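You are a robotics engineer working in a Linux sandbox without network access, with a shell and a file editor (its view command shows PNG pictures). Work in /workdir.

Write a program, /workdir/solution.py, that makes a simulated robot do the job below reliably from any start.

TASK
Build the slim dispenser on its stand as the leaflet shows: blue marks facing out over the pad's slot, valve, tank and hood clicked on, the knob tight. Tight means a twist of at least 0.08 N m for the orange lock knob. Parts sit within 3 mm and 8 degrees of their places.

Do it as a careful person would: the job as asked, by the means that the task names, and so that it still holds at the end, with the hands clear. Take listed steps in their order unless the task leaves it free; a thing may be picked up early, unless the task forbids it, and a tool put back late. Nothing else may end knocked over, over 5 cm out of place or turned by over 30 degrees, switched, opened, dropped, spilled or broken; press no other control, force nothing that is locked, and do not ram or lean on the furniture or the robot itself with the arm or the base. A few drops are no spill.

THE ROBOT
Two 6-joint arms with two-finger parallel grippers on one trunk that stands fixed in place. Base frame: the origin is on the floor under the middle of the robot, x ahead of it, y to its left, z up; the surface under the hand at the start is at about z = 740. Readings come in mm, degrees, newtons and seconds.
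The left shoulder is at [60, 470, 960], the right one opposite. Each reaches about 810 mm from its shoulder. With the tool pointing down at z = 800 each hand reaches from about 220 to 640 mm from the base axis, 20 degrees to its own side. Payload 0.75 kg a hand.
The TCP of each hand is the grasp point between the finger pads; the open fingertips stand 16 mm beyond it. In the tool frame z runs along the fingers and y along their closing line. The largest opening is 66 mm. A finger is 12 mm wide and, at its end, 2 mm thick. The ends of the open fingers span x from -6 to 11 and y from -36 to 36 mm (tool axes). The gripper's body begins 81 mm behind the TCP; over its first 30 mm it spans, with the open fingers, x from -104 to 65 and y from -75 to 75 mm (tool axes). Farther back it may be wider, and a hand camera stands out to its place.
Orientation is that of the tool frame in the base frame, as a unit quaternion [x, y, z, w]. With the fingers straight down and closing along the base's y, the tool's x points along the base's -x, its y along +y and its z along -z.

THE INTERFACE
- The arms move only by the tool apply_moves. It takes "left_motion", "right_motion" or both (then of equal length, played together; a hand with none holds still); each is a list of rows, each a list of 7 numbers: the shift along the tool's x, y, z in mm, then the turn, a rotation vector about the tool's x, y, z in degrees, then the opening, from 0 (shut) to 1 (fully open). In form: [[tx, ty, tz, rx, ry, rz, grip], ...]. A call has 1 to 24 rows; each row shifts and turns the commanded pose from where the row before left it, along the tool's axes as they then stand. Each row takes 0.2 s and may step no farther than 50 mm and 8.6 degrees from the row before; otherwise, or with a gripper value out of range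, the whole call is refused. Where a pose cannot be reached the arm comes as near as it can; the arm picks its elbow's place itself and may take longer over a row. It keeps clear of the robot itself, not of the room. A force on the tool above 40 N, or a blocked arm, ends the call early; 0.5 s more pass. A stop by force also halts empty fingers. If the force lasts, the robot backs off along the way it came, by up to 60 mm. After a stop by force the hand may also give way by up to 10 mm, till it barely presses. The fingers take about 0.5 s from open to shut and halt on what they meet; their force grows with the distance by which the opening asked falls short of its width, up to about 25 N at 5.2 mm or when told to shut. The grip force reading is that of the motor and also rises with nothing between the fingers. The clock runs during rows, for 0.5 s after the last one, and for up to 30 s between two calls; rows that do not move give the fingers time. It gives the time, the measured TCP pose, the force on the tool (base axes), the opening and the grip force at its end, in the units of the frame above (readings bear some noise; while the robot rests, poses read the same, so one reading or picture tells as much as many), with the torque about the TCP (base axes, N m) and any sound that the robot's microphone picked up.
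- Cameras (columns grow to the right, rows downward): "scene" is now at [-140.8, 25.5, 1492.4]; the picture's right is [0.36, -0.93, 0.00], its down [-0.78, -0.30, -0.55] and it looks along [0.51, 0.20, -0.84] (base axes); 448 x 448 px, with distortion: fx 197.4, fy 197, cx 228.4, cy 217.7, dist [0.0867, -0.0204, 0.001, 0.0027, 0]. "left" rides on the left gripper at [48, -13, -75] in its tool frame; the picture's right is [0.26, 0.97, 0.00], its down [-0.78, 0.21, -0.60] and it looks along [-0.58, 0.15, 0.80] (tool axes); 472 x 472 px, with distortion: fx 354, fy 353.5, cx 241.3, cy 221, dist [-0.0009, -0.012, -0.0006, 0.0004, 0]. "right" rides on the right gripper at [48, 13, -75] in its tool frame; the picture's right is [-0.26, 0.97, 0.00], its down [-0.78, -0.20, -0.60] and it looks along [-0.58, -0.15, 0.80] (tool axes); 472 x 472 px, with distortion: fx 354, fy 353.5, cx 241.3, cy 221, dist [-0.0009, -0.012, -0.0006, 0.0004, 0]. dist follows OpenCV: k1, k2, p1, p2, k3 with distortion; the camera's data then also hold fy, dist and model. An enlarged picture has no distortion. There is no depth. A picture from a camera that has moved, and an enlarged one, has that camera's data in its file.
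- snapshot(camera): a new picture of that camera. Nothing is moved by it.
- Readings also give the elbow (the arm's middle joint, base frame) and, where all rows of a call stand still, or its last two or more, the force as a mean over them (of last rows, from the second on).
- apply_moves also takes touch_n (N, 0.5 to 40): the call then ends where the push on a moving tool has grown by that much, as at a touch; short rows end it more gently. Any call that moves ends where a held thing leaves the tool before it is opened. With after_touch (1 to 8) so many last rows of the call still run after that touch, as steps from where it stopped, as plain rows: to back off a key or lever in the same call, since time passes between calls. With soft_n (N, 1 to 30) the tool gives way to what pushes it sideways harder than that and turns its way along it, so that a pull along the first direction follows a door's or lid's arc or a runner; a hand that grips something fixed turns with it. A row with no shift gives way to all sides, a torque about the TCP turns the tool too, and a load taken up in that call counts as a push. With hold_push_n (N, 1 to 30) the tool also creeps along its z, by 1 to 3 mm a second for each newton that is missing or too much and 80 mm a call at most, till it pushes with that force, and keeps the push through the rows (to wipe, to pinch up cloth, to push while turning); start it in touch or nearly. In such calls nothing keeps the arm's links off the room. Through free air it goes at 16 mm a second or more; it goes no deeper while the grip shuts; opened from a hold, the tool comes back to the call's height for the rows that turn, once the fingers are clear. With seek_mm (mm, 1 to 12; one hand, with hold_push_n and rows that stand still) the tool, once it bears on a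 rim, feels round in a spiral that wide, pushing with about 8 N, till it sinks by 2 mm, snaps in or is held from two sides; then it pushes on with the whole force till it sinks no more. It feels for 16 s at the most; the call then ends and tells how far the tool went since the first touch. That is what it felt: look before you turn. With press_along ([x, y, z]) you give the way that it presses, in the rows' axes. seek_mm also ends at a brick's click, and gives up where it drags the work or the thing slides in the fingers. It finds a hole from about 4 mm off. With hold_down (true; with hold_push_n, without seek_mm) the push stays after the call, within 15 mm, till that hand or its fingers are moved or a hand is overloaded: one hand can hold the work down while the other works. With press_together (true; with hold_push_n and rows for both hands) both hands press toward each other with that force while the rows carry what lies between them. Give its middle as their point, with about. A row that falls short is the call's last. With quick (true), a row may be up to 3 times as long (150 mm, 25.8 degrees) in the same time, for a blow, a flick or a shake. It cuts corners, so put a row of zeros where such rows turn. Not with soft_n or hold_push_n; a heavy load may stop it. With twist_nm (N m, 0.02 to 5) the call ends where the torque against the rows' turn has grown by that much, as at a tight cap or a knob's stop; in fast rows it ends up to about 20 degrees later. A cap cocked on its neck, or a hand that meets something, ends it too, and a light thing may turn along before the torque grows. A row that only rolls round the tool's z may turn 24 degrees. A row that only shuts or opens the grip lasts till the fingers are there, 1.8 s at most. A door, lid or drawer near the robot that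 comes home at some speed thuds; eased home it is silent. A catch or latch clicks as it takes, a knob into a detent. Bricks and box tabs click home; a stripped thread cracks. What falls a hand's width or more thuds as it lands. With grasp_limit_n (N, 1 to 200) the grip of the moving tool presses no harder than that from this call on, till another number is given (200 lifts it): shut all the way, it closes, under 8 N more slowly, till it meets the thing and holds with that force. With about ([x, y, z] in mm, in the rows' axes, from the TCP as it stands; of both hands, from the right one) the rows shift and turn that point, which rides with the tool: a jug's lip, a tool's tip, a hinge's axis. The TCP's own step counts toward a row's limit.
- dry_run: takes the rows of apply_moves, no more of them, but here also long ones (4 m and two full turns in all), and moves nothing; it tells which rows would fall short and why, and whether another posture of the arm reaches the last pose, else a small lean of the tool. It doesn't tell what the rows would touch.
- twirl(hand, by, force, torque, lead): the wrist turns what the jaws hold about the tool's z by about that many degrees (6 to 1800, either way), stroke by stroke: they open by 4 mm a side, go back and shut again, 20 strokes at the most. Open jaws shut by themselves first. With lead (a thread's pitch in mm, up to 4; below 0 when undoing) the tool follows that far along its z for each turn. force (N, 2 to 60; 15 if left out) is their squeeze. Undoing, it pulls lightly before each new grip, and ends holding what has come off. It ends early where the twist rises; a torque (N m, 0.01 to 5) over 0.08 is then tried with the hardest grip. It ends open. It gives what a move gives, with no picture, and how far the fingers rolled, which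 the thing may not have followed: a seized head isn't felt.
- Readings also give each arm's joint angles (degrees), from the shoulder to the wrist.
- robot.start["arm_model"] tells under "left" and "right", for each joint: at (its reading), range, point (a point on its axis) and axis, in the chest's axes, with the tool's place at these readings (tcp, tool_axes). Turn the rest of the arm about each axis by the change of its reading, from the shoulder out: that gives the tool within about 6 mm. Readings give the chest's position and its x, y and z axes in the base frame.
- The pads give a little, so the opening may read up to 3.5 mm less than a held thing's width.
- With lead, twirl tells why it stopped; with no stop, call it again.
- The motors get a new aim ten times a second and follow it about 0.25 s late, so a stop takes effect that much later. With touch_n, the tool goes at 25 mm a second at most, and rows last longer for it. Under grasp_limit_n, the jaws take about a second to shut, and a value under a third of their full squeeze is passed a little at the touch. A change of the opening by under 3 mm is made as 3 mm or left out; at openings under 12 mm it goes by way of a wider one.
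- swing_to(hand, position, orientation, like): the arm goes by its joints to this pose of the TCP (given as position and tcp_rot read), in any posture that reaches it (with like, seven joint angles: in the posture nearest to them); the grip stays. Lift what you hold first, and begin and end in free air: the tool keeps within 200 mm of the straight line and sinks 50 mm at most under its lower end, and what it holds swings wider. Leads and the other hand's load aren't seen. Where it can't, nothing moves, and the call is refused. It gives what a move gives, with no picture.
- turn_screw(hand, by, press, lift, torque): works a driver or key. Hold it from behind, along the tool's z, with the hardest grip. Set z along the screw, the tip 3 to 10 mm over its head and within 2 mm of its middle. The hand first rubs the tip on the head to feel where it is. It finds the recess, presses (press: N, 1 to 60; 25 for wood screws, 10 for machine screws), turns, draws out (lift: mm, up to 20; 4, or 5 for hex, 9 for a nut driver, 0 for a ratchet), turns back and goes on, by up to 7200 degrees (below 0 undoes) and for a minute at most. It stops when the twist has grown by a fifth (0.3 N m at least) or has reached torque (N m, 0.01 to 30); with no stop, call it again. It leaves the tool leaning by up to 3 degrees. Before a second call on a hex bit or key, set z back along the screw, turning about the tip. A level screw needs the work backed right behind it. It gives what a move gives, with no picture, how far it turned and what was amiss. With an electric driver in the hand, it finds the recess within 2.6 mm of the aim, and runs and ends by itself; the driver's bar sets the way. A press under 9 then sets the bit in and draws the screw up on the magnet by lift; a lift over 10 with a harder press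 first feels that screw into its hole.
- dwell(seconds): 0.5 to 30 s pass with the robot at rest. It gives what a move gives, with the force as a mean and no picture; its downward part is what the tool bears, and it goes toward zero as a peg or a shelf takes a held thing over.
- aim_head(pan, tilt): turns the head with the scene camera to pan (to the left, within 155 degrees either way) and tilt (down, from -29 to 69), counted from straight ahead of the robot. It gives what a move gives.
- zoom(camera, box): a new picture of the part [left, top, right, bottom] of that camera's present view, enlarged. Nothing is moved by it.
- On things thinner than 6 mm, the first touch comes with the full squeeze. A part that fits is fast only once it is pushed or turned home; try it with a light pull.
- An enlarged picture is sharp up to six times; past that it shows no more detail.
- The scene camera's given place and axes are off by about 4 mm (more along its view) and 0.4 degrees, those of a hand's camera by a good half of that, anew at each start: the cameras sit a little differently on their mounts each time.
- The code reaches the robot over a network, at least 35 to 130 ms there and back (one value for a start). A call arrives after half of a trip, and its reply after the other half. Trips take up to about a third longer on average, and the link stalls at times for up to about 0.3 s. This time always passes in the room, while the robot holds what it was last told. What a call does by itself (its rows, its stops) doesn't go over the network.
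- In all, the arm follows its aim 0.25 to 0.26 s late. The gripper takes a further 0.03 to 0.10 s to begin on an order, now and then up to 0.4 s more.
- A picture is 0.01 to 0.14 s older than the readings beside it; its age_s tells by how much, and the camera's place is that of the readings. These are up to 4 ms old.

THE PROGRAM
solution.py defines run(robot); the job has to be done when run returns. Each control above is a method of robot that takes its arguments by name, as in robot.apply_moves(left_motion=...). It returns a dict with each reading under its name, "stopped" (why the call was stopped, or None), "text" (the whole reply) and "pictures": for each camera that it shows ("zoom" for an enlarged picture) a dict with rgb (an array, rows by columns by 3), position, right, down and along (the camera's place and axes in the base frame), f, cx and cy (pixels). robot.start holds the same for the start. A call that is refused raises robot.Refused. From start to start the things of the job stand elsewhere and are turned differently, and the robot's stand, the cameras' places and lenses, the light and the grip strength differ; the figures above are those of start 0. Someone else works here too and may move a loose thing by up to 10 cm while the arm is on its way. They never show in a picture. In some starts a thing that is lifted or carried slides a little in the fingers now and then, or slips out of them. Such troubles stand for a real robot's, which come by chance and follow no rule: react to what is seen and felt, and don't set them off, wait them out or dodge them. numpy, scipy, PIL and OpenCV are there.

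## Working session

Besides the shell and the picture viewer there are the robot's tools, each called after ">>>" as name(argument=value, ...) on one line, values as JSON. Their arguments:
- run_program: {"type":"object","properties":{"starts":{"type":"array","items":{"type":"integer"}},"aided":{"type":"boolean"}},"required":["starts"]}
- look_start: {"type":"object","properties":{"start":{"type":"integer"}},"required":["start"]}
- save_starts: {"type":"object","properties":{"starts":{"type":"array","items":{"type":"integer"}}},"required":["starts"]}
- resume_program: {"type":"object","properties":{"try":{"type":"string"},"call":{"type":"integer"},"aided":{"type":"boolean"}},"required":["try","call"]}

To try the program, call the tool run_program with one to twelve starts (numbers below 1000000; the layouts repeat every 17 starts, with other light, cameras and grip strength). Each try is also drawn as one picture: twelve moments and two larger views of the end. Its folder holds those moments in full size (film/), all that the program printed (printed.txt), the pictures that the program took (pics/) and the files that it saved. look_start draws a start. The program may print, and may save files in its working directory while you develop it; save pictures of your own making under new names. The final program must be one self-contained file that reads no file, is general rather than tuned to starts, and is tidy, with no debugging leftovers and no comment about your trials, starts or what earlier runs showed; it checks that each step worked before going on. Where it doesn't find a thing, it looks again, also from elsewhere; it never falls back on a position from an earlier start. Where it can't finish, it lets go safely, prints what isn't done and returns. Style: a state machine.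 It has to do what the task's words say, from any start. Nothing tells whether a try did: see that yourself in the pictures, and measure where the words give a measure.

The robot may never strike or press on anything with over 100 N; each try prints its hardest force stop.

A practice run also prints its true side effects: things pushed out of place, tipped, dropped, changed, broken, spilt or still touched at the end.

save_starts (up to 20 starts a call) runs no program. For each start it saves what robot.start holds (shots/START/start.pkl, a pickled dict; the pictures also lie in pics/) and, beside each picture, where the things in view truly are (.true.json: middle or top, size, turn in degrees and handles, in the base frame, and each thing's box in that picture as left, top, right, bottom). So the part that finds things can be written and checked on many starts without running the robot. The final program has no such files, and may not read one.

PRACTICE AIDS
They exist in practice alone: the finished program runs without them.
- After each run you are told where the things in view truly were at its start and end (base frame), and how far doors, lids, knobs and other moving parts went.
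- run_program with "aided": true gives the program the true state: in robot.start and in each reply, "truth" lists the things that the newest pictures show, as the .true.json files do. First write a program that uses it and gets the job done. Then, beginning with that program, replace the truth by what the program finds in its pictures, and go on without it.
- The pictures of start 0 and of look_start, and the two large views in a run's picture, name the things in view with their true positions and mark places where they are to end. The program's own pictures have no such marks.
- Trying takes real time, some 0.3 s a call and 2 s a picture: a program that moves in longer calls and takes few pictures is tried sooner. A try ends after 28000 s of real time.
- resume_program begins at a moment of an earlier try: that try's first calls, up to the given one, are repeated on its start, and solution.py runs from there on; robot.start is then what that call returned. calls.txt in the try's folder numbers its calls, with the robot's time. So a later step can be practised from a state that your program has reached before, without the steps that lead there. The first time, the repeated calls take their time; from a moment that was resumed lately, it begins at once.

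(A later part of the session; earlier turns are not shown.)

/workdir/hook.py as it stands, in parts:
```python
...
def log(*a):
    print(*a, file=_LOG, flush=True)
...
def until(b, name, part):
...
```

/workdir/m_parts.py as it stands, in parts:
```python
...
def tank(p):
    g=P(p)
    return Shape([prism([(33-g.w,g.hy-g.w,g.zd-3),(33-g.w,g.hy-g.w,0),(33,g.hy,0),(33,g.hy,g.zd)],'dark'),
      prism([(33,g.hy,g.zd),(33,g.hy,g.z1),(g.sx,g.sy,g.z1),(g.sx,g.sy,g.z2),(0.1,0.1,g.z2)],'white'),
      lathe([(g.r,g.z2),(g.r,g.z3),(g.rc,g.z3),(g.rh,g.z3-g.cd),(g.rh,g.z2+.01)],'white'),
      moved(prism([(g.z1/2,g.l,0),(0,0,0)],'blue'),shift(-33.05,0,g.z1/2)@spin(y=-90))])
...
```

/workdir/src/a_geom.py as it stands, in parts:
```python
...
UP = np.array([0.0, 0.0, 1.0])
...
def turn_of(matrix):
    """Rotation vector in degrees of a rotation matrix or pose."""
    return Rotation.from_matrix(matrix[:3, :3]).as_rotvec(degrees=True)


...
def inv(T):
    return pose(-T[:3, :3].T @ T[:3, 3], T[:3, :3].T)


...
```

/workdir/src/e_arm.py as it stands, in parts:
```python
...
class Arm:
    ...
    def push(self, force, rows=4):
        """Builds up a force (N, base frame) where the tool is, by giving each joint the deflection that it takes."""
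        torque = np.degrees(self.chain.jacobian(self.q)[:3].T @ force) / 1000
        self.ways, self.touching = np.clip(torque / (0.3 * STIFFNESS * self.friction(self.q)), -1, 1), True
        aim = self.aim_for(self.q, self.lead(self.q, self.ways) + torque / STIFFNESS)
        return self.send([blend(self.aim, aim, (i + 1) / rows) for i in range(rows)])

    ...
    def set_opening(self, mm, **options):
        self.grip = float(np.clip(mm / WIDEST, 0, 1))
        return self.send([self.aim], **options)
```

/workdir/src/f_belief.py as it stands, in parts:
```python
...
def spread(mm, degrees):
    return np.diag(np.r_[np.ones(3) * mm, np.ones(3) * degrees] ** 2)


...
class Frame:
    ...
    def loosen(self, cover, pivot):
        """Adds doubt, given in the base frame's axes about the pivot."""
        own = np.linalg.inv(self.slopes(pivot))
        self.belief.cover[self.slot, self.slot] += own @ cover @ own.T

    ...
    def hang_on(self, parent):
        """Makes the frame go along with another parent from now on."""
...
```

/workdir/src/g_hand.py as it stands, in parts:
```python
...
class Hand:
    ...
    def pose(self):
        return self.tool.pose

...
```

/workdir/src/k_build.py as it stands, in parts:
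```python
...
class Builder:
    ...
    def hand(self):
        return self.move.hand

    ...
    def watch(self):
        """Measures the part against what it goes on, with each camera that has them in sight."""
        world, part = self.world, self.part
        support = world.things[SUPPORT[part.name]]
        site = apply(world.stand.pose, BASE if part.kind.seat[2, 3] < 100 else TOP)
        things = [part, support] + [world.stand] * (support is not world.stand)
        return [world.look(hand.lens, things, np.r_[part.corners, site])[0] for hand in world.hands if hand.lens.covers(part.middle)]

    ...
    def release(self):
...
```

```bash
cd /workdir && cat src/k_build.py hook.py mk.sh st.sh lg.sh x1.py x2.py
```

```text
# --------------------------------------------------------------------------- the job

SUPPORT = dict(nozzle='stand', pump='nozzle', valve='pump', tank='stand', pad='stand', strainer='tank', hood='tank', knob='hood')
ENTRY = dict(PASSING, tank=16, hood=6)  # how far above its seat a part first has to be in line
CLICKS = ('valve', 'tank', 'hood')
BASE = np.array(list(product((-48, 33), (-28, 28), (29, 52))))          # the regions that are watched while a part goes on
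TOP = np.array(list(product((-33, 33), (-28, 28), (160, 187))))
PATIENCE = 10                           # setbacks with one part before giving up


class Builder:
    """The state machine. Each state is a method that returns the next one."""

    def __init__(self, robot):
        self.world, self.refusal = World(robot), robot.Refused
        self.todo = list(PARTS)
        self.move = self.shun = self.trouble = None
        self.setbacks = self.misses = 0

    @property
    def hand(self):
        return self.move.hand

    @property
    def part(self):
        return self.move.part

    def run(self):
        state = self.wake
        while state:
            try:
                state = state()
            except (Setback, self.refusal) as trouble:
                self.setbacks, self.trouble = self.setbacks + 1, trouble
                state = self.recover if self.setbacks < PATIENCE else None
        
    # ----------------------------------------------------------------------- finding and choosing

    def wake(self):
        for hand in self.world.hands:
            self.world.gauge(hand)
        return self.survey

    def survey(self):
        world = self.world
        for hand in world.hands:
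            world.park(hand)
        if not self.todo:
            return None
        world.search(world.panorama(), self.todo)
        return self.plan if world.things[self.todo[0]].found else self.scout

    def scout(self):
        """Looks for the next part with the hands' cameras, from over several places of the bench."""
        world = self.world
        for place in ((350, -170), (330, 50), (350, 270), (520, 200), (520, -110)):
            hand = world.hands[place[1] < 0]
            T = vantage(world, hand, np.array([(*place, TABLE)]), leans=(-15, 0, 15, 30), distances=(330, 400))
            if T is not None:
                world.travel(hand, T)
                hand.drift()
                world.search(hand.lens.view(), [name for name in self.todo if not world.things[name].found])
                world.park(hand)
            if world.things[self.todo[0]].found:
                return self.plan
        raise Setback('the %s is nowhere to be seen' % self.todo[0])

    def plan(self):
        """Chooses the next move: of the next part, or else of a later one that is in its way."""
        world = self.world
        part = world.things[self.todo[0]]
        self.shun, self.misses = None, 0
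        self.move = Planner(world, part, self.setbacks).first_move()
        for other in sorted(self.near(part, 120), key=lambda thing: np.linalg.norm(thing.middle - part.middle)):
            if self.move is None and other.name in self.todo and Planner(world, part, without=[other]).first_move():
                self.shun = part.middle
                self.move = Planner(world, other, self.setbacks, shun=self.shun).first_move()
        if self.move is None:
            raise Setback('no hand can take the %s' % part.name)
        return self.approach

    def near(self, part, reach):
        return [thing for thing in self.world.known([part]) if thing.name not in ('leaflet', 'neighbour')
                and np.linalg.norm(thing.middle - part.middle) < reach + thing.shape.radius]

    # ----------------------------------------------------------------------- picking up

    def gripping(self):
        """The tool's pose for the planned grip, as the part lies now."""
        return self.part.pose @ self.move.grip.pose

    def confirm(self, others=()):
        """Measures the part with the hand that is about to take it."""
        part = self.part
        part.found = bool(self.world.look(self.hand.lens, [part, *others], part.corners)[0])
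        if not part.found or max(gap(part.pose, self.move.start)) > 30:
            raise Setback('the %s is not where it was' % part.name)

    def approach(self):
        self.hand.arm.set_opening(self.move.grip.opening)
        self.world.travel(self.hand, backed(self.gripping(), STANDOFF))
        self.part.loosen(lying_cover(2.0, 2.0), self.part.middle)
        self.confirm(self.near(self.part, 50))
        return self.grasp

    def grasp(self):
        hand, part = self.hand, self.part
        hand.glide(backed(self.gripping(), 35))
        for back in (14, 3):
            self.confirm()
            hand.steer(backed(self.gripping(), back))
        self.confirm()
        for _ in range(3):
            hand.creep(self.gripping())
            if np.linalg.norm(hand.miss(self.gripping())) < 1.2:
                break
        hand.arm.touching = True
        hand.arm.set_opening(0)
        if abs(hand.width - self.move.grip.width + 1.3) > 3:
            raise Setback('the fingers missed the %s' % part.name)
        hand.drift()
        hand.held, hand.held_width = part, hand.width
        part.hang_on(hand.tool)
        self.inspect()
        return self.lift

    def inspect(self):
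        """Measures how the part sits in the fingers."""
        hand, part = self.hand, self.part
        for mm, degrees in ((1.0, 2.0), (4.0, 8.0)):
            part.loosen(spread(mm, degrees), apply(hand.pose, TIP))
            if self.world.look(hand.lens, [part])[0]:
                return
        raise Setback('the %s does not show in the fingers' % part.name)

    def lift(self):
        self.hand.glide(raised(self.hand.pose, LIFT), 7)
        self.hand.arm.touching = False
        self.inspect()
        return self.carry

    # ----------------------------------------------------------------------- putting in place

    def placing(self, height=0.0):
        """The tool's pose that holds the part so high over its goal."""
        goal = self.world.stand.pose @ self.move.goal
        if self.move.seats:
            goal[:3, 3] = self.seat()[:3, 3]
        return raised(goal, height) @ inv(self.part.local)

    def seat(self):
        """Where the part belongs, going by the thing that it goes on."""
        support = self.world.things[SUPPORT[self.part.name]]
        return support.pose @ inv(support.kind.seat) @ self.part.kind.seat

    def miss(self, height=0.0):
        """From so high over its goal to where the foot of the part is."""
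        return self.hand.miss(self.placing(height), self.part.local[:3, 3])

    def carry(self):
        world, hand, part = self.world, self.hand, self.part
        move = Planner(world, part, shun=self.shun).first_move()
        if move is None:
            raise Setback('there is no place for the %s' % part.name)
        self.move = move
        world.travel(hand, self.placing(PASSING[part.name] + 30 if move.seats else LIFT))
        self.inspect()
        if not move.seats:
            return self.set_down
        joint = apply(self.seat(), part.shape.points[::3] * (1, 1, 0) + UP * (ENTRY[part.name] + 2))
        self.watch()
        T = vantage(world, world.other(hand), joint, unit(joint.mean(0) - hand.camera.pose[:3, 3]), [part])
        if T is not None:
            world.travel(world.other(hand), T)
        return self.align

    def watch(self):
        """Measures the part against what it goes on, with each camera that has them in sight."""
        world, part = self.world, self.part
        support = world.things[SUPPORT[part.name]]
        site = apply(world.stand.pose, BASE if part.kind.seat[2, 3] < 100 else TOP)
        things = [part, support] + [world.stand] * (support is not world.stand)
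        return [world.look(hand.lens, things, np.r_[part.corners, site])[0] for hand in world.hands if hand.lens.covers(part.middle)]

    def align(self):
        hand, name, foot = self.hand, self.part.name, self.part.local[:3, 3]
        entry = ENTRY[name]
        for height in sorted({PASSING[name] + 17, entry + 17, entry + 9, entry + 4}, reverse=True):
            if height < self.miss()[2] + 2:
                self.watch()
                hand.steer(self.placing(height), foot)
        self.watch()
        for _ in range(4):
            miss = self.miss(entry)
            if np.hypot(miss[0], miss[1]) < 0.7:
                break
            hand.creep(self.placing(entry + max(miss[2] - 1, 2)), foot)
        return self.insert

    def lower(self, entry):
        """Lets the part down till it is at its goal or gets no further."""
        self.hand.arm.touching, owed = True, 0.0
        while owed < 5 and (miss := self.miss())[2] > -2.5:
            step, aside = min(6.0, miss[2] + 4), miss * (1, 1, 0)
            if miss[2] < entry - 2:
                aside *= max(1 - 1.3 / max(np.linalg.norm(aside), 0.1), 0)
            self.hand.creep(pose(-aside - UP * step) @ self.hand.pose, self.part.local[:3, 3])
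            owed = max(owed + step - (miss[2] - self.miss()[2]), 0)

    def set_down(self):
        self.hand.glide(self.placing(12), 6)
        self.lower(0)
        return self.release

    def insert(self):
        hand, name = self.hand, self.part.name
        self.lower(ENTRY[name])
        self.watch()
        hand.link.heard.clear()
        for force in (10, 16, 22, 28) if name in CLICKS else (6,):
            hand.checked(hand.arm.push(-UP * force))
            self.watch()
            if 'snap' in hand.link.heard:
                break
        hand.checked(hand.arm.push(-UP))
        return self.release

    def release(self):
        hand, part = self.hand, self.part
        hand.held = None
        part.hang_on(self.world.stand)
        hand.arm.set_opening(hand.held_width + 14)
        part.loosen(spread(1.5, 2.0), part.middle)
        hand.withdraw()
        return self.verify if self.move.seats else self.survey

    def verify(self):
        part = self.part
        self.watch()
        part.put(self.world.stand.pose @ self.move.goal, spread(0.4, 0.3), self.world.stand)
        self.todo.remove(part.name)
        self.setbacks = 0
        return self.survey

    # ----------------------------------------------------------------------- setbacks

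    def recover(self):
        """Carries on with a part that is still in the fingers; else backs the hands off and looks at everything anew."""
        world = self.world
        for hand in world.hands:
            if hand.held and hand.width < hand.held_width - 2.5:
                hand.held.found, hand.held = False, None
            if hand.held:
                world.park(world.other(hand))
                return self.lift
            if hand.arm.touching or world.clearance(hand, hand.q, hand.width) < 10:
                hand.arm.set_opening(self.move.grip.opening)
                hand.withdraw()
        return self.survey


def run(robot):
    Builder(robot).run()


# ---- development hook
import time as _time, os as _os, traceback as _tb
from PIL import Image as _Image
np.set_printoptions(suppress=True, precision=1, linewidth=200)
_LOG = open('log.txt', 'w'); _N = [0]; _B = [None]; _SH = []; _SB = []
def log(*a):
    print(*a, file=_LOG, flush=True)
def _rel(th):
    w = _B[0].world
    if th.name not in PARTS or not w.stand.found: return ''
    E = inv(w.stand.pose @ th.kind.seat) @ th.pose
    s = f' seat{E[:3,3]} {turn_of(E)}' if np.linalg.norm(E[:3, 3]) < 100 else f' at{th.middle}'
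    if isinstance(th.parent, Frame) and any(th.parent is h.tool for h in w.hands) and _B[0].move:
        G = th.local @ _B[0].move.grip.pose
        s += f' inhand{apply(G, TIP) - TIP} {turn_of(G)}'
    return s
_match = World.match
def _m(self, view, frame, shape, blockers, doubt):
    T0 = frame.pose; fit = _match(self, view, frame, shape, blockers, doubt)
    view.items = getattr(view, 'items', []) + [(shape, fit.pose, blockers, fit.likeness)]
    view.note = f'{getattr(frame, "name", "fingers")} s={fit.likeness:.2f} p={fit.paint:.2f} v={fit.share_seen:.2f} d={change(shape, T0, fit.pose)}'
    if not hasattr(frame, 'name'): log('     ', view.note)
    return fit
World.match = _m
_obs = World.observe
def _o(self, view, th):
    view.note = th.name; r = _obs(self, view, th); log('     ', getattr(view, 'n', ''), r, view.note, _rel(th)); return r
World.observe = _o
def _flush():
    while _SH:
        view = _SH.pop(0); sc = 1.0 if view.size[0] < 600 else 0.7
        im = cv2.resize(np.clip(255 * (view.rgb / 255.) ** 0.75, 0, 255).astype(np.uint8), None, fx=sc, fy=sc)
        for uv, score in getattr(view, 'dots', []):
            for u, v in (uv + .5) * sc - .5: cv2.circle(im, (int(u * 16), int(v * 16)), 9, (0, 255, 0) if score > SEEN else (255, 0, 255), -1, cv2.LINE_AA, 4)
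        if view.who != 'scene': im = np.ascontiguousarray(im[::-1, ::-1])
        cv2.putText(im, f'{view.n} {view.who[0]} {view.state}', (4, 16), 0, .55, (255, 255, 0), 1, cv2.LINE_AA)
        _Image.fromarray(im).save(f'v{view.n:03d}.jpg', quality=88)
_m2 = World.match
def _m3(self, view, frame, shape, blockers, doubt):
    fit = _m2(self, view, frame, shape, blockers, doubt)
    view.dots = getattr(view, 'dots', []) + [(Trace(view, shape, fit.pose, blockers, 5.0).uv, fit.likeness)]
    return fit
World.match = _m3
_adopt = World.adopt
def _ad(self, view, thing, fit, *a):
    if fit: view.dots = getattr(view, 'dots', []) + [(Trace(view, thing.shape, fit.pose, (), 5.0).uv, merit(fit) - FOUND + SEEN)]
    r = _adopt(self, view, thing, fit, *a); log('      seek', thing.name, r, fit and (round(merit(fit), 2), apply(fit.pose, thing.shape.middle), fit.pose[:3, 2])); return r
World.adopt = _ad
def _tag(view, who):
    _flush(); _N[0] += 1; view.n, view.who, view.state = _N[0], who, _B[0].now; _SH.append(view); return view
_view = Lens.view
Lens.view = lambda self, *a, **k: _tag(_view(self, *a, **k), self.name)
_pano = World.panorama
World.panorama = lambda self, *a, **k: _tag(_pano(self, *a, **k), 'scene')
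_call = Link.call; _C = [0]
def _c(self, control, **k):
    r = _call(self, control, **k); _C[0] += 1
    side = 'left' if 'left_motion' in k else 'right' if 'right_motion' in k else None
    if side:
        arm = next(h.arm for h in _B[0].world.hands if h.side == side)
        snd = [l for l in r['text'].split('\n') if l.startswith(('sound', 'heard')) or 'click' in l or 'thud' in l or 'crack' in l]
        log(f"  t{r['t']:.0f} {side[0]}{len(k[side + '_motion'])} at{arm.read[:3,3]} lag{twist_between(arm.read, arm.aim)} F{arm.force} w{arm.width}", {a: b for a, b in k.items() if 'motion' not in a} or '', r['stopped'] or '', *snd)
    return r
Link.call = _c
def _wrap(name):
    f = getattr(Builder, name)
    def g(self):
        self.now = name; m = self.move
        log(name.upper(), *((m.part.name, m.hand.side, m.grip.width, round(angle((m.start @ m.grip.pose)[:3,2], -UP)), round(m.cost, 1), 'seat' if m.seats else f'aside{m.goal[:3,3]}') if m and name in ('approach', 'align', 'set_down') else ()), f'cpu{_time.process_time():.0f}')
        try: return f(self)
        except (Setback, self.refusal) as e: log('SETBACK', e); _SB.append(f'{name}:{str(e)[:60]}'); raise
    g.__name__ = name
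    setattr(Builder, name, g)
for _n in [n for n in 'wake survey scout plan approach grasp lift carry align insert click screw set_down release verify press recover finish'.split() if hasattr(Builder, n)]: _wrap(_n)
import pickle as _pk
_REC = []; _Z = [0]
_zoom = Link.zoom
def _z(self, *a): _Z[0] += 1; return _zoom(self, *a)
Link.zoom = _z
_m4 = World.match
def _m5(self, view, frame, shape, blockers, doubt):
    fit = _m4(self, view, frame, shape, blockers, doubt)
    if getattr(view, 'who', 'scene') != 'scene' and hasattr(frame, 'name'):
        names = {id(t.shape): n for n, t in self.things.items()}; names[id(BODY_SHAPE)] = 'BODY'; names[id(LIMB_SHAPE)] = 'LIMB'
        names.update({id(finger_shape(h.width)): h.width for h in self.hands})
        _REC.append(dict(z=_Z[0] - 1, n=view.n, name=frame.name, camera=view.camera, T=fit.pose, like=fit.likeness, seen=fit.share_seen, state=view.state, blockers=[(names[id(s)], T) for s, T in blockers]))
    return fit
World.match = _m5
def run(robot):
    b = _B[0] = Builder(robot); b.now = ''
    try: main(b)
    except Exception as e: log(_tb.format_exc()); print('EXC', repr(e)[:200])
    if _SB: print('SETBACKS', *_SB, sep=' | ')
    _flush(); _pk.dump(_REC, open('fits.pkl', 'wb'))
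def main(b): b.run()

class _Stop(BaseException): pass
def until(b, name, part):
    f = getattr(Builder, name)
    def g(self):
        if self.todo[0] == part: raise _Stop
        return f(self)
    setattr(Builder, name, g)
    try: b.run()
    except _Stop: pass
    setattr(Builder, name, f)
_cm = World.check_mark
def _cm2(self, view, th, bl):
    T = th.pose; _cm(self, view, th, bl)
    if gap(T, th.pose)[1] > 90: log('      FLIPPED', th.name)
World.check_mark = _cm2
#!/bin/bash
# mk.sh [extra files]: builds solution.py with the development hook
cat src/*.py hook.py "$@" > solution.py && python -m py_compile solution.py
#!/bin/bash
# st.sh run: the sequence of states in one line
for r in runs/$1*; do echo -n "$r: "; grep "^\(APPROACH\|ALIGN\|SET_DOWN\|SETBACK\|SCOUT\|RECOVER\|Trace\)\|FLIPPED" $r/log.txt | sed 's/ cpu.*//; s/aside.*/aside/; s/APPROACH/A/; s/ALIGN [a-z]*/=>/; s/SET_DOWN [a-z]*/v/; s/left/L/; s/right/R/; s/ seat//' | cut -c1-70 | tr '\n' ';'; echo; done
#!/bin/bash
# lg.sh [run] from to : part of the newest log between two patterns
r=$(ls -d runs/${R}* | tail -1)
awk "/$1/{f=1} f{print} f&&/${2:-ZZZ}/&&n++>=${3:-0}{exit}" $r/log.txt | grep -v "${X:-ZZZZ}" | sed 's/  */ /g; s/\[ /[/g' | cut -c1-${W:-170}
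def main(b):
    st=b.wake
    while st and not (st==b.insert and b.todo[0]=='knob'): st=st()
def main(b):
    b.todo=['tank','hood','knob']
    until(b,'insert','knob')
    w,hand,knob=b.world,b.hand,b.part; b.now='screw'
    b.lower(10); b.watch(); hand.checked(hand.arm.push(-UP*3)); b.watch()
    w.park(w.other(hand))
    def at(a,G): 
        S=b.seat(); return pose(S[:3,3]+UP*G[1])@spin(z=a)@G[0]
    S=b.seat(); G=[pose(rotation=(knob.pose)[:3,:3]*0+turn([0,0,heading(knob.pose[:3,0])]))@inv(knob.local), b.miss()[2]]
    st={a:float(hand.strain(at(a,G))) for a in range(-180,181,10)}; log({a:round(s,1) for a,s in st.items()})
    ok=[a for a in st if st[a]<2.5 and abs(a)<=70]; lo,hi=min(ok),max(ok); a0=0
    for k in range(26):
        hand.checked(hand.arm.follow([hand.as_read(at(a,G)) for a in np.arange(a0-5,lo-1,-5)]))
        log('   STROKE',k,'moment',(hand.arm.reading('moment')*100).round(), 'miss',hand.miss(at(lo,G)))
        hand.held=None; knob.put(pose(S[:3,3]+UP*G[1]),spread(1.5,1.5),w.stand); hand.arm.set_opening(42)
        hand.arm.touching=False
        hand.checked(hand.arm.follow([hand.as_read(at(a,G)) for a in np.arange(lo+7,hi+1,7)]+[hand.as_read(at(hi,G))]))
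        b.watch(); G[1]=knob.pose[2,3]-b.seat()[2,3]; log('   HEIGHT',round(G[1],2))
        hand.creep(at(hi,G)); hand.arm.touching=True; hand.arm.set_opening(0); a0=hi
    hand.arm.set_opening(42); hand.withdraw()
```

```bash
cd /workdir && ls runs | tail -8; for r in runs/023* runs/024* runs/025*; do echo "== $r"; grep -n "heard\|STROKE\|HEIGHT\|^INSERT\|^ALIGN" $r/log.txt | sed 's/  */ /g; s/\[ /[/g' | cut -c1-190 | head -60; done | head -150
```

```text
020_start4
021_start4
022_start4
022_start9
023_start4
023_start9
024_start9
025_start9
== runs/023_start4
82:ALIGN tank left 56.9 25 0.0 seat cpu14
109:INSERT cpu16
124: t100 l4 at[418.9 90.8 906.2] lag[-11.3 11.9 -35.7 3.3 4. 1.3] F[2.1 -2. 19.3] w55.6 heard: snap
175:ALIGN pad left 46.3 35 1.3 seat cpu22
197:INSERT cpu24
255:ALIGN strainer left 40.3 26 0.0 seat cpu28
285:INSERT cpu30
349:ALIGN hood left 56.5 15 0.6 seat cpu36
384:INSERT cpu39
401: t289 l4 at[414.2 90.7 939.6] lag[-10.2 6.8 -36.2 3.4 4.2 0.4] F[1.5 -2.7 22. ] w54.8 heard: snap
452:ALIGN knob left 27.5 25 0.0 seat cpu44
== runs/023_start9
45:ALIGN tank right 59.7 19 1.3 seat cpu10
62:INSERT cpu11
71: t61 r4 at[461.3 25.4 924.7] lag[-5.2 -12.2 -52. -5.2 2.3 -0. ] F[-7.3 -6.1 24.7] w58.2 heard: snap
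115:ALIGN pad right 46.3 34 2.7 seat cpu15
135:INSERT cpu17
191:ALIGN strainer left 41.1 36 0.1 seat cpu21
219:INSERT cpu23
222: t168 l2 at[463.3 43.3 968.8] lag[-2.1 -1.4 -7.5 0.3 0.4 -0.3] F[0.7 0.7 0.7] w39.6 heard: pop
223: t170 l2 at[463.4 43.9 962. ] lag[-2.2 -2. -6.7 0.2 0.3 -0.3] F[0.7 0.4 1.6] w39.6 heard: snap
281:ALIGN hood left 56.3 35 0.2 seat cpu28
317:INSERT cpu30
347: t230 l4 at[463.1 40.6 934.3] lag[-21.1 9.2 -71. 5.4 7.4 0.7] F[-2.8 4.4 34. ] w55.0 heard: snap
394:ALIGN knob left 27.3 25 0.1 seat cpu36
== runs/024_start9
66:ALIGN tank right 59.9 19 1.2 seat cpu13
85:INSERT cpu15
95: t86 r4 at[459.4 23.4 924.4] lag[-10.5 -11.7 -53.6 -5.5 1.5 1.4] F[0.3 4.5 20.4] w58.4 heard: snap
137:ALIGN hood left 56.3 34 0.2 seat cpu19
175:INSERT cpu21
192: t146 l4 at[463. 40.7 939.1] lag[-10.4 5.5 -39.2 2.7 4.1 0.4] F[-2.8 5.8 18.3] w54.8 heard: snap
240:ALIGN knob left 27.5 25 0.1 seat cpu25
272: t199 l2 at[468. 40.7 973.7] lag[-0.3 4.7 -10.7 1.1 0.8 -0. ] F[0.4 -1. 10.5] w26.0 heard: pop
289: STROKE 0 moment [3. -8. 2.] miss [0.6 -1. 0.4]
291: t214 l18 at[463.4 37.1 965.5] lag[-0.1 -1. 0.7 -0.1 -0.4 0.2] F[-3.7 5.6 -1.5] w42.0 heard: snap
295: HEIGHT 7.09
298: t222 l24 at[471.1 40.2 978.5] lag[3.2 3. -1.4 0.1 -0.4 -0.2] F[-4.8 2.5 0.2] w26.0 heard: pop
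299: STROKE 1 moment [-5. -7. 5.] miss [0.1 -1.4 1.9]
305: HEIGHT 6.99
309: STROKE 2 moment [3. -4. 8.] miss [0.6 0.3 0.3]
315: HEIGHT 6.67
319: STROKE 3 moment [3. -8. 6.] miss [-0.1 -0.1 -0.5]
325: HEIGHT 6.41
329: STROKE 4 moment [3. 5. 9.] miss [-0.7 -0.7 0.6]
335: HEIGHT 6.12
339: STROKE 5 moment [8. 6. 9.] miss [-0.4 -0.7 0.7]
345: HEIGHT 5.78
349: STROKE 6 moment [-2. -2. 3.] miss [-0.7 -0.6 0.3]
355: HEIGHT 5.61
359: STROKE 7 moment [2. 2. 5.] miss [-0.9 -0.6 0.5]
365: HEIGHT 5.16
369: STROKE 8 moment [3. -1. 10.] miss [-0. -0.5 0.3]
375: HEIGHT 4.77
379: STROKE 9 moment [0. 1. 7.] miss [-0.3 -0.5 1. ]
381: t330 l18 at[465.2 38.4 966.3] lag[-1.7 -2.6 0.5 -0.2 -0.1 0. ] F[-3.2 6.2 -1.8] w42.0 heard: snap
385: HEIGHT 4.53
387: t332 l1 at[465.5 38.5 967.5] lag[-2.7 -2.5 0.8 -0.2 -0.1 -0.1] F[-1.1 2.3 0.8] w26.0 heard: pop
389: STROKE 10 moment [-4. -5. 5.] miss [-0.8 -0.9 1.7]
391: t343 l18 at[465.2 38.7 964.9] lag[-2.1 -2.7 1.5 -0.3 -0.3 -0.1] F[-3.5 5.6 -1.7] w42.0 heard: snap
395: HEIGHT 4.04
398: t350 l24 at[471.2 40.6 973.7] lag[1.5 1.2 1.6 -0.5 -0.2 -0.5] F[-6. 3.3 -1.1] w26.0 heard: pop
399: STROKE 11 moment [-5. -5. 4.] miss [-0. -1.1 0.2]
405: HEIGHT 3.76
409: STROKE 12 moment [3. -4. 4.] miss [-0.5 -0.3 0.7]
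415: HEIGHT 3.62
419: STROKE 13 moment [6. 8. 6.] miss [-0.6 -1.8 1.2]
425: HEIGHT 3.8
429: STROKE 14 moment [2. 14. 7.] miss [-0.8 -1.6 0.8]
435: HEIGHT 3.34
439: STROKE 15 moment [-3. 2. 6.] miss [-1.1 -1.5 0.1]
445: HEIGHT 2.69
449: STROKE 16 moment [5. -1. 8.] miss [-0.5 -0.3 0.2]
455: HEIGHT 2.29
459: STROKE 17 moment [-1. 7. 8.] miss [-1.5 -1. 1.1]
465: HEIGHT 1.98
469: STROKE 18 moment [2. 1. 48.] miss [-0.3 -1.2 0.3]
475: HEIGHT 1.73
479: STROKE 19 moment [-2. 0. 38.] miss [-0.4 -1. 0.5]
485: HEIGHT 1.64
489: STROKE 20 moment [-3. -3. 42.] miss [0. -1.5 1. ]
495: HEIGHT 1.71
499: STROKE 21 moment [-3. -2. 39.] miss [-0.6 -1. 0.8]
505: HEIGHT 1.75
509: STROKE 22 moment [4. -2. 13.] miss [-0.8 -2.1 1.7]
515: HEIGHT 1.62
== runs/025_start9
45:ALIGN tank right 60.1 19 1.2 seat cpu17
60:INSERT cpu19
116:ALIGN hood left 56.3 34 0.2 seat cpu25
155:INSERT cpu28
171: t135 l4 at[464.3 38.9 945.5] lag[-11.6 4.3 -43.1 2.7 4.8 0.7] F[-2.4 2.8 20.9] w54.8 heard: snap
206: t166 l1 at[428.5 44.5 910.5] lag[1.5 -2.4 -1.5 0.1 -0.2 -0.4] F[-1.7 3.2 0. ] w0.0 heard: pop
210: after dwell {'heard:', 'pop'}
225: t186 l4 at[462.5 40.4 964.7] lag[-7.6 4.8 -37.5 2.5 3.8 0.7] F[-0.9 -0.1 19.3] w14.4 heard: snap
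244: t200 l1 at[428.7 44.4 942.7] lag[2. -1.7 -0.8 0.1 -0. -0. ] F[-2.4 3.9 -0.8] w0.0 heard: thud
255: after dwell {'heard:', 'thud'}
276: t229 l5 at[429.1 38.7 987.8] lag[-2.7 -3.7 14.9 -1.2 -1. -0.9] F[0.4 -1.4 -1.7] w14.0 heard: pop
```

```bash
cd /workdir && cat runs/*/log.txt runs/*/printed.txt 2>/dev/null | grep -o "heard.*" | sort | uniq -c | sort -rn | head; sed -n 255,300p runs/024_start9/log.txt | sed 's/  */ /g; s/\[ /[/g' | cut -c1-170; cat x3.py
```

```text
     16 heard: snap
      7 heard: pop
      2 heard: thud
      1 heard:', 'thud'}
      1 heard:', 'pop'}
 67 True knob s=0.85 p=1.00 v=0.97 d=[-0.5 0.4 0.5 0.1 -0.2 -0.1] seat[-0.2 0.1 18.3] [-0.2 -0.2 109.4] inhand[-0.3 0.1 0.9] [0.6 0.1 0.8]
 67 True hood s=0.81 p=0.85 v=0.59 d=[-0.4 0.3 0.3 0.5 0.7 -0.3] seat[0.1 0.1 -0.1] [0.5 -0. 0. ]
 67 None stand 
 68 True knob s=0.84 p=0.81 v=0.72 d=[0.7 -0.4 -0.2 -0.2 0.2 -0. ] seat[0.2 -0.1 18. ] [-0.5 -0.1 109.5] inhand[-0.4 0.1 1.1] [0.6 0.1 0.8]
 68 True hood s=0.66 p=0.54 v=1.00 d=[-0. 0.5 0.3 -1.2 -0.2 0. ] seat[0.1 0.1 -0.1] [0.4 0. 0. ]
 68 None stand 
 t194 l1 at[466.5 40.3 981.6] lag[-2.9 -0.8 -3.7 0.2 0.4 -0. ] F[1.1 -1.1 0.9] w26.0 
 69 True knob s=0.84 p=1.00 v=0.98 d=[-0.6 0.5 0.5 -0. -0.2 -0. ] seat[-0.2 -0.9 14.9] [-0.6 -0.3 109.5] inhand[-0.5 0.1 1.1] [0.5 0.2 0.8]
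 69 True hood s=0.83 p=0.90 v=0.56 d=[0.2 -0. 0.1 0.4 0.3 -0.1] seat[0.1 0.1 -0.1] [0.4 0. 0. ]
 69 None stand 
 70 True knob s=0.85 p=0.83 v=0.72 d=[0.1 -0.1 0.1 -0.1 0.2 -0. ] seat[-0.2 -0.8 14.9] [-0.7 -0.2 109.6] inhand[-0.5 0.1 1.2] [0.5 0.2 0.8]
 70 True hood s=0.65 p=0.54 v=1.00 d=[-0.4 0.5 0.2 -0.8 -0.2 0.2] seat[0.1 0.1 -0.1] [0.4 0. 0. ]
 70 None stand 
 t195 l1 at[466.3 40.3 981.2] lag[-3. -0.4 -3. 0.2 0.3 -0. ] F[1.1 -1.3 1.1] w26.0 
 t196 l1 at[465.8 40.3 980.5] lag[1.1 3.7 -2. 0.3 0.3 0.1] F[0.2 -1.8 1.1] w26.0 
 t197 l1 at[466.9 40.8 980. ] lag[1. 4.1 -2.8 0.4 0.2 0.1] F[-0.2 -0.4 0.6] w26.0 
 t198 l2 at[466.7 41.9 973.3] lag[1.1 3.5 -2.4 0.3 0.1 0. ] F[0. -1.1 5.9] w26.0 
 t199 l2 at[468. 40.7 973.7] lag[-0.3 4.7 -10.7 1.1 0.8 -0. ] F[0.4 -1. 10.5] w26.0 heard: pop
 71 True knob s=0.85 p=1.00 v=0.98 d=[-0.9 0.8 0.6 -0.1 -0. -0. ] seat[1.3 -1. 6.8] [-1.5 0.3 109.3] inhand[-0.5 0.1 1.2] [0.5 0.2 0.9]
 71 True hood s=0.90 p=0.82 v=0.50 d=[0.9 -1. 0.3 0.1 0.3 0.1] seat[0.1 0.1 -0.1] [0.3 -0. 0. ]
 71 None stand 
 72 True knob s=0.89 p=0.81 v=0.71 d=[0.2 0.1 0.3 0.1 0.3 -0. ] seat[0.8 -0.4 6.5] [-1.7 0.3 109.3] inhand[-0.6 0.1 1.3] [0.5 0.3 0.9]
 72 True hood s=0.69 p=0.55 v=0.79 d=[0.4 -0.1 -0.1 -0.5 -0.1 0.2] seat[0.1 0.1 -0.1] [0.3 -0. 0.1]
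 72 None stand 
 t201 l4 at[466.8 41.8 972.7] lag[-1.4 1.6 -12.1 1.1 0.9 -0. ] F[-4. 2.4 6. ] w26.0 
 73 True knob s=0.85 p=1.00 v=0.98 d=[-0.9 0.8 0.7 -0.3 -0.2 -0.1] seat[-0.5 0.9 5.6] [-1.3 0.1 109.3] inhand[-0.5 0.1 1.2] [0.5 0.3 0.9]
 73 True hood s=0.89 p=0.84 v=0.50 d=[-0.7 1. -0.9 0.4 0.6 -0.1] seat[0.1 0.1 -0.1] [0.3 -0. 0. ]
 73 None stand 
 74 True knob s=0.86 p=0.79 v=0.72 d=[0.5 -0.1 0.5 -0. 0.2 -0.1] seat[-0.1 0.4 6.2] [-1.4 0.1 109.4] inhand[-0.5 0.1 1.2] [0.6 0.3 0.9]
 74 True hood s=0.71 p=0.56 v=0.78 d=[-0.3 0.2 -0.1 -0.5 -0.1 0.2] seat[0.1 0.1 -0.1] [0.3 -0. 0.1]
 74 None stand 
 t206 r20 at[295.4 -473.4 1056. ] lag[-0.9 -2.6 -1.6 -1.1 0.4 -0.7] F[2.7 -0.4 1.1] w66.0 
{-180: inf, -170: inf, -160: inf, -150: inf, -140: inf, -130: inf, -120: inf, -110: inf, -100: inf, -90: inf, -80: inf, -70: 3.9, -60: 2.0, -50: 1.0, -40: 0.5, -30: 0.3, 
 t209 l12 at[471.1 40.1 976.3] lag[0.9 1.5 -2.1 0.2 -0.2 -0.3] F[-4.9 3.6 -0.2] w26.0 
 STROKE 0 moment [3. -8. 2.] miss [0.6 -1. 0.4]
 t210 l1 at[471.7 39.8 975.1] lag[0.3 1.8 -0.9 0. -0.2 -0.4] F[0. -1. 1.] w42.0 
 t214 l18 at[463.4 37.1 965.5] lag[-0.1 -1. 0.7 -0.1 -0.4 0.2] F[-3.7 5.6 -1.5] w42.0 heard: snap
 75 True knob s=0.89 p=0.98 v=1.00 d=[-0.3 0.7 0.8 -0. -0.8 -0.1] seat[0. 0.2 6.5] [-0.1 -0.6 0.2]
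 75 True hood s=0.90 p=0.84 v=0.48 d=[0.8 0.3 -0.8 -0.6 0.4 -0.1] seat[0.1 0.1 -0.1] [0.2 0. 0. ]
 75 None stand 
 HEIGHT 7.09
 t215 l1 at[465.9 38.7 970.1] lag[2.4 2.1 0.7 0.1 -0.3 0.1] F[-4.3 5.3 -1. ] w42.0 
 t216 l1 at[466.5 39. 970.4] lag[1.8 1.8 0.4 0. -0.4 -0.1] F[-5.6 6.3 -0.3] w26.0 
 t222 l24 at[471.1 40.2 978.5] lag[3.2 3. -1.4 0.1 -0.4 -0.2] F[-4.8 2.5 0.2] w26.0 heard: pop
 STROKE 1 moment [-5. -7. 5.] miss [0.1 -1.4 1.9]
 t222 l1 at[472.3 41.5 977. ] lag[2. 1.7 0.1 -0. -0.4 -0.3] F[-4.9 3.7 -1.2] w42.0 
def main(b):
    b.todo=['tank','hood','knob']
    until(b,'plan','knob')
    w=b.world; hand=b.hand; hood=w.things['hood']; tank=w.things['tank']; b.now='test'
    S=w.stand.pose
    hand.arm.set_opening(0)
    def look():
        tank.loosen(spread(1,1),tank.middle); hood.loosen(spread(2,1),hood.middle); w.look(hand.lens,[hood,tank],np.r_[hood.corners,apply(S,TOP)])
    for z in (165,195):
        T=S@leaning((-42,0,z),0,50)
        w.travel(hand,backed(T,40)); hand.glide(T); look(); hand.link.heard.clear()
        hand.creep(shift(2)@hand.pose); hand.arm.touching=True
        for k in range(14):
            hand.creep(shift(1.3)@hand.pose)
            if 'pop' in hand.link.heard: break
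        look(); hand.glide(shift(-15)@hand.pose); hand.link.call('dwell',seconds=3); log('   after dwell',hand.link.heard); look()
        hand.arm.touching=False; hand.withdraw(); hand.arm.set_opening(14)
        T=S@leaning((0,0,205),0,35); w.travel(hand,raised(T,30)); look(); hand.glide(raised(T,6)); hand.arm.touching=True; hand.link.heard.clear()
        for k in range(4): hand.creep(raised(T,3-2*k))
        for f in (4,8,12,16,22):
            hand.arm.push(-UP*f)
            if 'snap' in hand.link.heard: break
        look(); hand.arm.push(-UP); hand.withdraw(); look(); hand.arm.set_opening(0)
```

```bash
cd /workdir && cat > x4.py <<'EOF'
def main(b):
    b.todo=['tank']
    until(b,'release','tank')
    w=b.world; hand=b.hand; tank=w.things['tank']; b.now='test'; arm=hand.arm; H=hand.link.heard
    def say(tag):
        tank.loosen(spread(.5,.5),tank.middle); b.watch()
        E=inv(w.stand.pose@tank.kind.seat)@tank.pose
        log('SAY',tag,'F',arm.force,'seat',E[:3,3],turn_of(E)[:2],*(H-{'heard:'})); got=set(H); H.clear(); return got
    def ramp(way,forces,word,down=0):
        for f in forces:
            arm.push(np.array(way)*f-UP*down,2)
            if word in say(f'{way}*{f}'): break
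    def regrip():
        arm.push(-UP*.5); say('relaxed'); wd=hand.width; tank.hang_on(w.stand); hand.held=None
        arm.set_opening(66); say('open'); arm.set_opening(0); tank.hang_on(hand.tool); say('shut')
    H.clear(); say('start')
    ramp((0,0,1),(2,4,6,8,10,12,14,17,20),'pop'); regrip()
    ramp((0,0,-1),(2,4,6,8,10,12,14,17,20,24),'snap'); regrip()
    for way in ((1,0,0),(0,1,0),(0,-1,0)):
        ramp(way,(1,2,3,4,5,6,8),'pop'); regrip()
        ramp((0,0,-1),(3,6,9,12,16,20),'snap'); regrip()
    b.release()
EOF
./mk.sh x4.py
```

```text
(no output)
```

>>> run_program(starts=[4], aided=true)

```text
start 4: the program ran to its end; ended at 168 s after 144 calls; force stops 1, the hardest at 49 N; side effects: none; picture: runs/026_start4/film.png
truly, at the start (base frame, mm): white nozzle middle [330.0, -211.0, 760.0], turned 49.0 degrees; blue pump middle [325.0, -100.0, 784.0], turned -90.0 degrees; grey push pad middle [435.0, -55.0, 775.0], turned -90.0 degrees; yellow strainer middle [293.0, 27.0, 758.0], turned -18.0 degrees; red valve middle [325.0, -150.0, 776.0], turned -90.0 degrees; dispenser tank body middle [340.0, 264.0, 768.0], turned 67.0 degrees; tank hood middle [306.0, 119.0, 757.0], turned 44.0 degrees; orange lock knob middle [465.0, 206.0, 747.0], turned -160.0 degrees; dispenser leaflet middle [639.0, 90.0, 873.0], turned -90.0 degrees
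truly, at the end (base frame, mm): white nozzle middle [330.0, -211.0, 760.0], turned 49.0 degrees; blue pump middle [325.0, -100.0, 784.0], turned -90.0 degrees; grey push pad middle [435.0, -55.0, 775.0], turned -90.0 degrees; yellow strainer middle [293.0, 27.0, 758.0], turned -18.0 degrees; red valve middle [325.0, -150.0, 776.0], turned -90.0 degrees; dispenser tank body middle [366.0, 433.0, 768.0], turned 51.0 degrees; tank hood middle [309.0, 111.0, 757.0], turned 40.0 degrees; orange lock knob middle [465.0, 206.0, 747.0], turned -160.0 degrees; dispenser leaflet middle [639.0, 90.0, 873.0], turned -90.0 degrees
SETBACKS | grasp:the fingers missed the tank
```

```bash
cd /workdir && ./st.sh 026; grep -n "SAY\|heard\|force\|SETBACK" runs/026_start4/log.txt | sed 's/  */ /g; s/\[ /[/g' | cut -c1-150 | head -90
```

```text
runs/026_start4: A tank L 59 35 7.1 aside;SETBACK the fingers missed the tank;RECOVER;A tank L 59 35 7.1 aside;v L 59.6 35 4.5 aside;
31:SETBACK the fingers missed the tank
66:SAY start F [-1.2 -0.4 10. ] seat [-106.7 115.4 -35.4] [0.9 -2.3]
68:SAY (0, 0, 1)*2 F [-1. 0.2 -2.9] seat [-105.5 113.2 -33.2] [1.1 -2.9]
70:SAY (0, 0, 1)*4 F [-0.4 -0.3 -2.7] seat [-102. 108.5 -28.2] [1.3 -4. ]
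72:SAY (0, 0, 1)*6 F [0. 0.6 -2.4] seat [-96.6 102.2 -20.7] [1.8 -5.9]
74:SAY (0, 0, 1)*8 F [0.5 0.2 -3. ] seat [-88.4 94.3 -9.2] [2.8 -8.5]
76:SAY (0, 0, 1)*10 F [0.1 -0.6 -4.1] seat [-80.8 82.4 6.1] [3.5 -12.2]
78:SAY (0, 0, 1)*12 F [-0.7 -0.4 -2.7] seat [-71.3 68.5 25.8] [4.5 -16.7]
80:SAY (0, 0, 1)*14 F [0.6 0.3 -3. ] seat [-58.7 54.4 51.9] [6.2 -22. ]
82:SAY (0, 0, 1)*17 F [0.3 -0.4 -2.1] seat [-45.3 36.7 85.7] [7.5 -29. ]
84:SAY (0, 0, 1)*20 F [-0.3 0.6 -2.9] seat [-29.5 17.5 132.6] [9.6 -37.8]
86:SAY relaxed F [0.7 -0.2 -1.2] seat [-31.2 18.1 130.6] [9.5 -37.3]
87: t87 l1 at[353.7 184.2 1041.9] lag[0.6 0.4 -1.9 0.6 0.2 0. ] F[1.2 -0.8 0.3] w66.0 heard: thud
88:SAY open F [1.2 -0.8 0.3] seat [-31.2 18.1 130.6] [9.5 -37.3] thud
90:SAY shut F [1.6 -0.2 -0.4] seat [-31.2 18.1 130.6] [9.5 -37.3]
92:SAY (0, 0, -1)*2 F [-0.2 -0.7 -0.8] seat [-35.6 20.6 123.5] [9. -36.2]
94:SAY (0, 0, -1)*4 F [-1.5 -0.4 0.4] seat [-42.4 24.6 110.5] [7.8 -34.2]
96:SAY (0, 0, -1)*6 F [-1.7 -0.3 1. ] seat [-50.5 30.1 95.2] [6.5 -31.7]
98:SAY (0, 0, -1)*8 F [-0.2 -0.4 1.4] seat [-60.1 37.1 75.5] [4.9 -28.2]
100:SAY (0, 0, -1)*10 F [-0.1 0.8 1.2] seat [-68.4 48.8 53.2] [3.9 -23.6]
102:SAY (0, 0, -1)*12 F [-0.1 -0.7 -0.4] seat [-80.3 62. 29.3] [2.5 -18.5]
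104:SAY (0, 0, -1)*14 F [-0.1 -0.3 0.8] seat [-94.4 77.9 3.5] [0.8 -13. ]
106:SAY (0, 0, -1)*17 F [-0.2 -0.7 0.7] seat [-108.8 98.4 -24.4] [-0.7 -6.2]
108:SAY (0, 0, -1)*20 F [1.2 -0.2 0.8] seat [-126. 121.4 -53.3] [-2.8 1.1]
110:SAY (0, 0, -1)*24 F [0.6 -0.3 0.7] seat [-146. 147.2 -81.1] [-5.4 8.6]
112:SAY relaxed F [0. 0. -0.8] seat [-147.9 148.7 -82.2] [-5.9 9.1]
114:SAY open F [0.2 0.1 0.1] seat [-147.9 148.7 -82.2] [-5.9 9.1]
116:SAY shut F [0.6 0.2 0.2] seat [-147.9 148.7 -82.2] [-5.9 9.1]
118:SAY (1, 0, 0)*1 F [0.1 -0.7 -1. ] seat [-144.7 147.7 -80.9] [-5.6 8.9]
120:SAY (1, 0, 0)*2 F [-0.2 1.2 -1.7] seat [-138.2 146.3 -78.9] [-5.1 8.6]
122:SAY (1, 0, 0)*3 F [-0.3 0.3 -0.9] seat [-130.2 145.2 -76.2] [-4.7 8. ]
124:SAY (1, 0, 0)*4 F [0.6 -0.5 -1.8] seat [-120.7 144.7 -73.9] [-4. 7.4]
126:SAY (1, 0, 0)*5 F [-0.3 -0.3 0.3] seat [-109.3 143.4 -69.8] [-3.2 6.4]
128:SAY (1, 0, 0)*6 F [-0.2 0.5 -2.4] seat [-95.4 144. -65.8] [-2.3 5.5]
130:SAY (1, 0, 0)*8 F [-0.5 0.2 -0.7] seat [-79.1 145.4 -60. ] [-1.8 4.1]
132:SAY relaxed F [0.3 -0.1 -0.3] seat [-78.9 146.2 -60.4] [-1.7 4.2]
134:SAY open F [0.2 0.4 0.3] seat [-78.9 146.2 -60.4] [-1.7 4.2]
136:SAY shut F [0.4 0. -1.8] seat [-78.9 146.2 -60.4] [-1.7 4.2]
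138:SAY (0, 0, -1)*3 F [-0.9 -0.1 0.2] seat [-83.8 148.8 -65.5] [-2.3 5. ]
140:SAY (0, 0, -1)*6 F [0.1 -0.4 -0.3] seat [-89.9 154.1 -73.5] [-3. 6.7]
142:SAY (0, 0, -1)*9 F [-0.2 0.2 1.7] seat [-97.9 161.8 -84. ] [-4.3 9.2]
144:SAY (0, 0, -1)*12 F [1.6 -0.1 1. ] seat [-107.4 173.5 -95.9] [-5.4 12.5]
146:SAY (0, 0, -1)*16 F [0.9 -0.2 0.8] seat [-120.3 188. -110.6] [-6.8 16.6]
148:SAY (0, 0, -1)*20 F [0.5 0.5 1.4] seat [-137. 204.9 -126. ] [-8.6 21.4]
150:SAY relaxed F [-0.5 1. -1. ] seat [-137.5 205.1 -126.3] [-8.9 21.5]
152:SAY open F [-0.9 1.6 0.1] seat [-137.5 205.1 -126.3] [-8.9 21.5]
154:SAY shut F [-0.2 0.8 -1. ] seat [-137.5 205.1 -126.3] [-8.9 21.5]
156:SAY (0, 1, 0)*1 F [-0.7 0.1 0.4] seat [-137.5 205. -126.2] [-8.9 21.5]
158:SAY (0, 1, 0)*2 F [-0.5 0.2 -0.3] seat [-136.5 207.4 -126.6] [-8.9 21.7]
160:SAY (0, 1, 0)*3 F [1.9 -0.8 -1.8] seat [-134.9 211.2 -127.3] [-8.7 22.3]
162:SAY (0, 1, 0)*4 F [0.5 -0.7 -0.2] seat [-133.4 214.8 -127.8] [-8.6 22.5]
164:SAY (0, 1, 0)*5 F [0.3 -0.5 0.3] seat [-130.4 219.6 -128. ] [-8.3 22.8]
166:SAY (0, 1, 0)*6 F [0.9 -0.5 0.3] seat [-128.6 226.9 -129.8] [-8.2 23.7]
168:SAY (0, 1, 0)*8 F [-0.8 -0.1 1.5] seat [-126.3 236.9 -131.3] [-8.2 24.9]
170:SAY relaxed F [0. 1. -1.3] seat [-130. 236.3 -131.6] [-9.1 25.1]
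172:SAY open F [-0.6 1. -0.7] seat [-130. 236.3 -131.6] [-9.1 25.1]
174:SAY shut F [1.1 0.6 0.8] seat [-130. 236.3 -131.6] [-9.1 25.1]
176:SAY (0, 0, -1)*3 F [0.9 0.9 1.1] seat [-131.2 236.9 -132. ] [-9.3 25.4]
178:SAY (0, 0, -1)*6 F [-0.7 0.4 0.7] seat [-133.5 239.3 -134.4] [-9.3 26.3]
180:SAY (0, 0, -1)*9 F [0.9 0.4 0.9] seat [-138.9 244.2 -138.8] [-10. 27.6]
182:SAY (0, 0, -1)*12 F [0.3 0.1 1.9] seat [-145.9 251.5 -144.6] [-10.7 29.7]
184:SAY (0, 0, -1)*16 F [0.5 0.1 0.9] seat [-155.6 261.6 -152.2] [-11.7 32.3]
186:SAY (0, 0, -1)*20 F [-0.9 0.2 11.7] seat [-164.3 269.8 -158.3] [-12.5 35. ]
188:SAY relaxed F [-0.9 -0.2 -0.2] seat [-167. 268.5 -158.3] [-13.2 35.1]
190:SAY open F [-2.6 0.5 3.6] seat [-167. 268.5 -158.3] [-13.2 35.1]
192:SAY shut F [-1.7 -0.2 1.4] seat [-167. 268.5 -158.3] [-13.2 35.1]
194:SAY (0, -1, 0)*1 F [1.5 -0.2 -1.5] seat [-167.1 261.5 -157.5] [-13.5 34. ]
196:SAY (0, -1, 0)*2 F [0.4 1.1 -0.5] seat [-163.9 254. -156.3] [-13.2 33.1]
198:SAY (0, -1, 0)*3 F [-0.2 0.2 0.2] seat [-160.5 244.9 -154.5] [-12.8 32. ]
200:SAY (0, -1, 0)*4 F [0. 0.4 -1.7] seat [-158.4 234.3 -152.6] [-12.5 30.5]
202:SAY (0, -1, 0)*5 F [-0.3 0.9 -1.9] seat [-156.1 222.7 -149.9] [-12.2 28.8]
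204:SAY (0, -1, 0)*6 F [-1.3 0.6 -2. ] seat [-154. 210. -146.8] [-11.8 27. ]
206:SAY (0, -1, 0)*8 F [-0.1 0.1 -1.9] seat [-152.2 192.7 -141.9] [-11.6 24.6]
208:SAY relaxed F [-0.2 0.7 -0.6] seat [-151.1 191.8 -141.3] [-11.6 24.3]
210:SAY open F [-0.7 0.8 -1.1] seat [-151.1 191.8 -141.3] [-11.6 24.3]
212:SAY shut F [-0.6 1.2 -0.5] seat [-151.1 191.8 -141.3] [-11.6 24.3]
214:SAY (0, 0, -1)*3 F [-0.4 -0.1 -0.6] seat [-151.1 192.1 -142.2] [-11.5 24.4]
216:SAY (0, 0, -1)*6 F [0.9 -0.5 0.8] seat [-153.1 195.9 -144.4] [-11.6 25.4]
218:SAY (0, 0, -1)*9 F [0.4 0.7 0.4] seat [-157. 203.8 -149.1] [-11.8 27.4]
220:SAY (0, 0, -1)*12 F [0.4 -0.5 0.3] seat [-163.1 212. -155. ] [-12.5 29.7]
222:SAY (0, 0, -1)*16 F [0.5 0.7 1.2] seat [-171.2 224.2 -162.6] [-13.2 32.9]
224:SAY (0, 0, -1)*20 F [-0.2 2.5 11.8] seat [-176.6 235.7 -168.6] [-13.5 35.7]
226:SAY relaxed F [-0.5 0.1 -0.4] seat [-175.7 234.8 -168.4] [-13.5 35.5]
227: t164 l1 at[261.7 263.4 762.2] lag[15.4 6.6 -3.8 0.9 -1. 2. ] F[-0.9 0.3 0.5] w41.6 stopped in row 1 (left hand): the force on the tool passed its
228:SAY open F [-0.9 0.3 0.5] seat [-175.7 234.8 -168.4] [-13.5 35.5]
230:SAY shut F [0.1 0.3 0.5] seat [-175.7 234.8 -168.4] [-13.5 35.5]
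```

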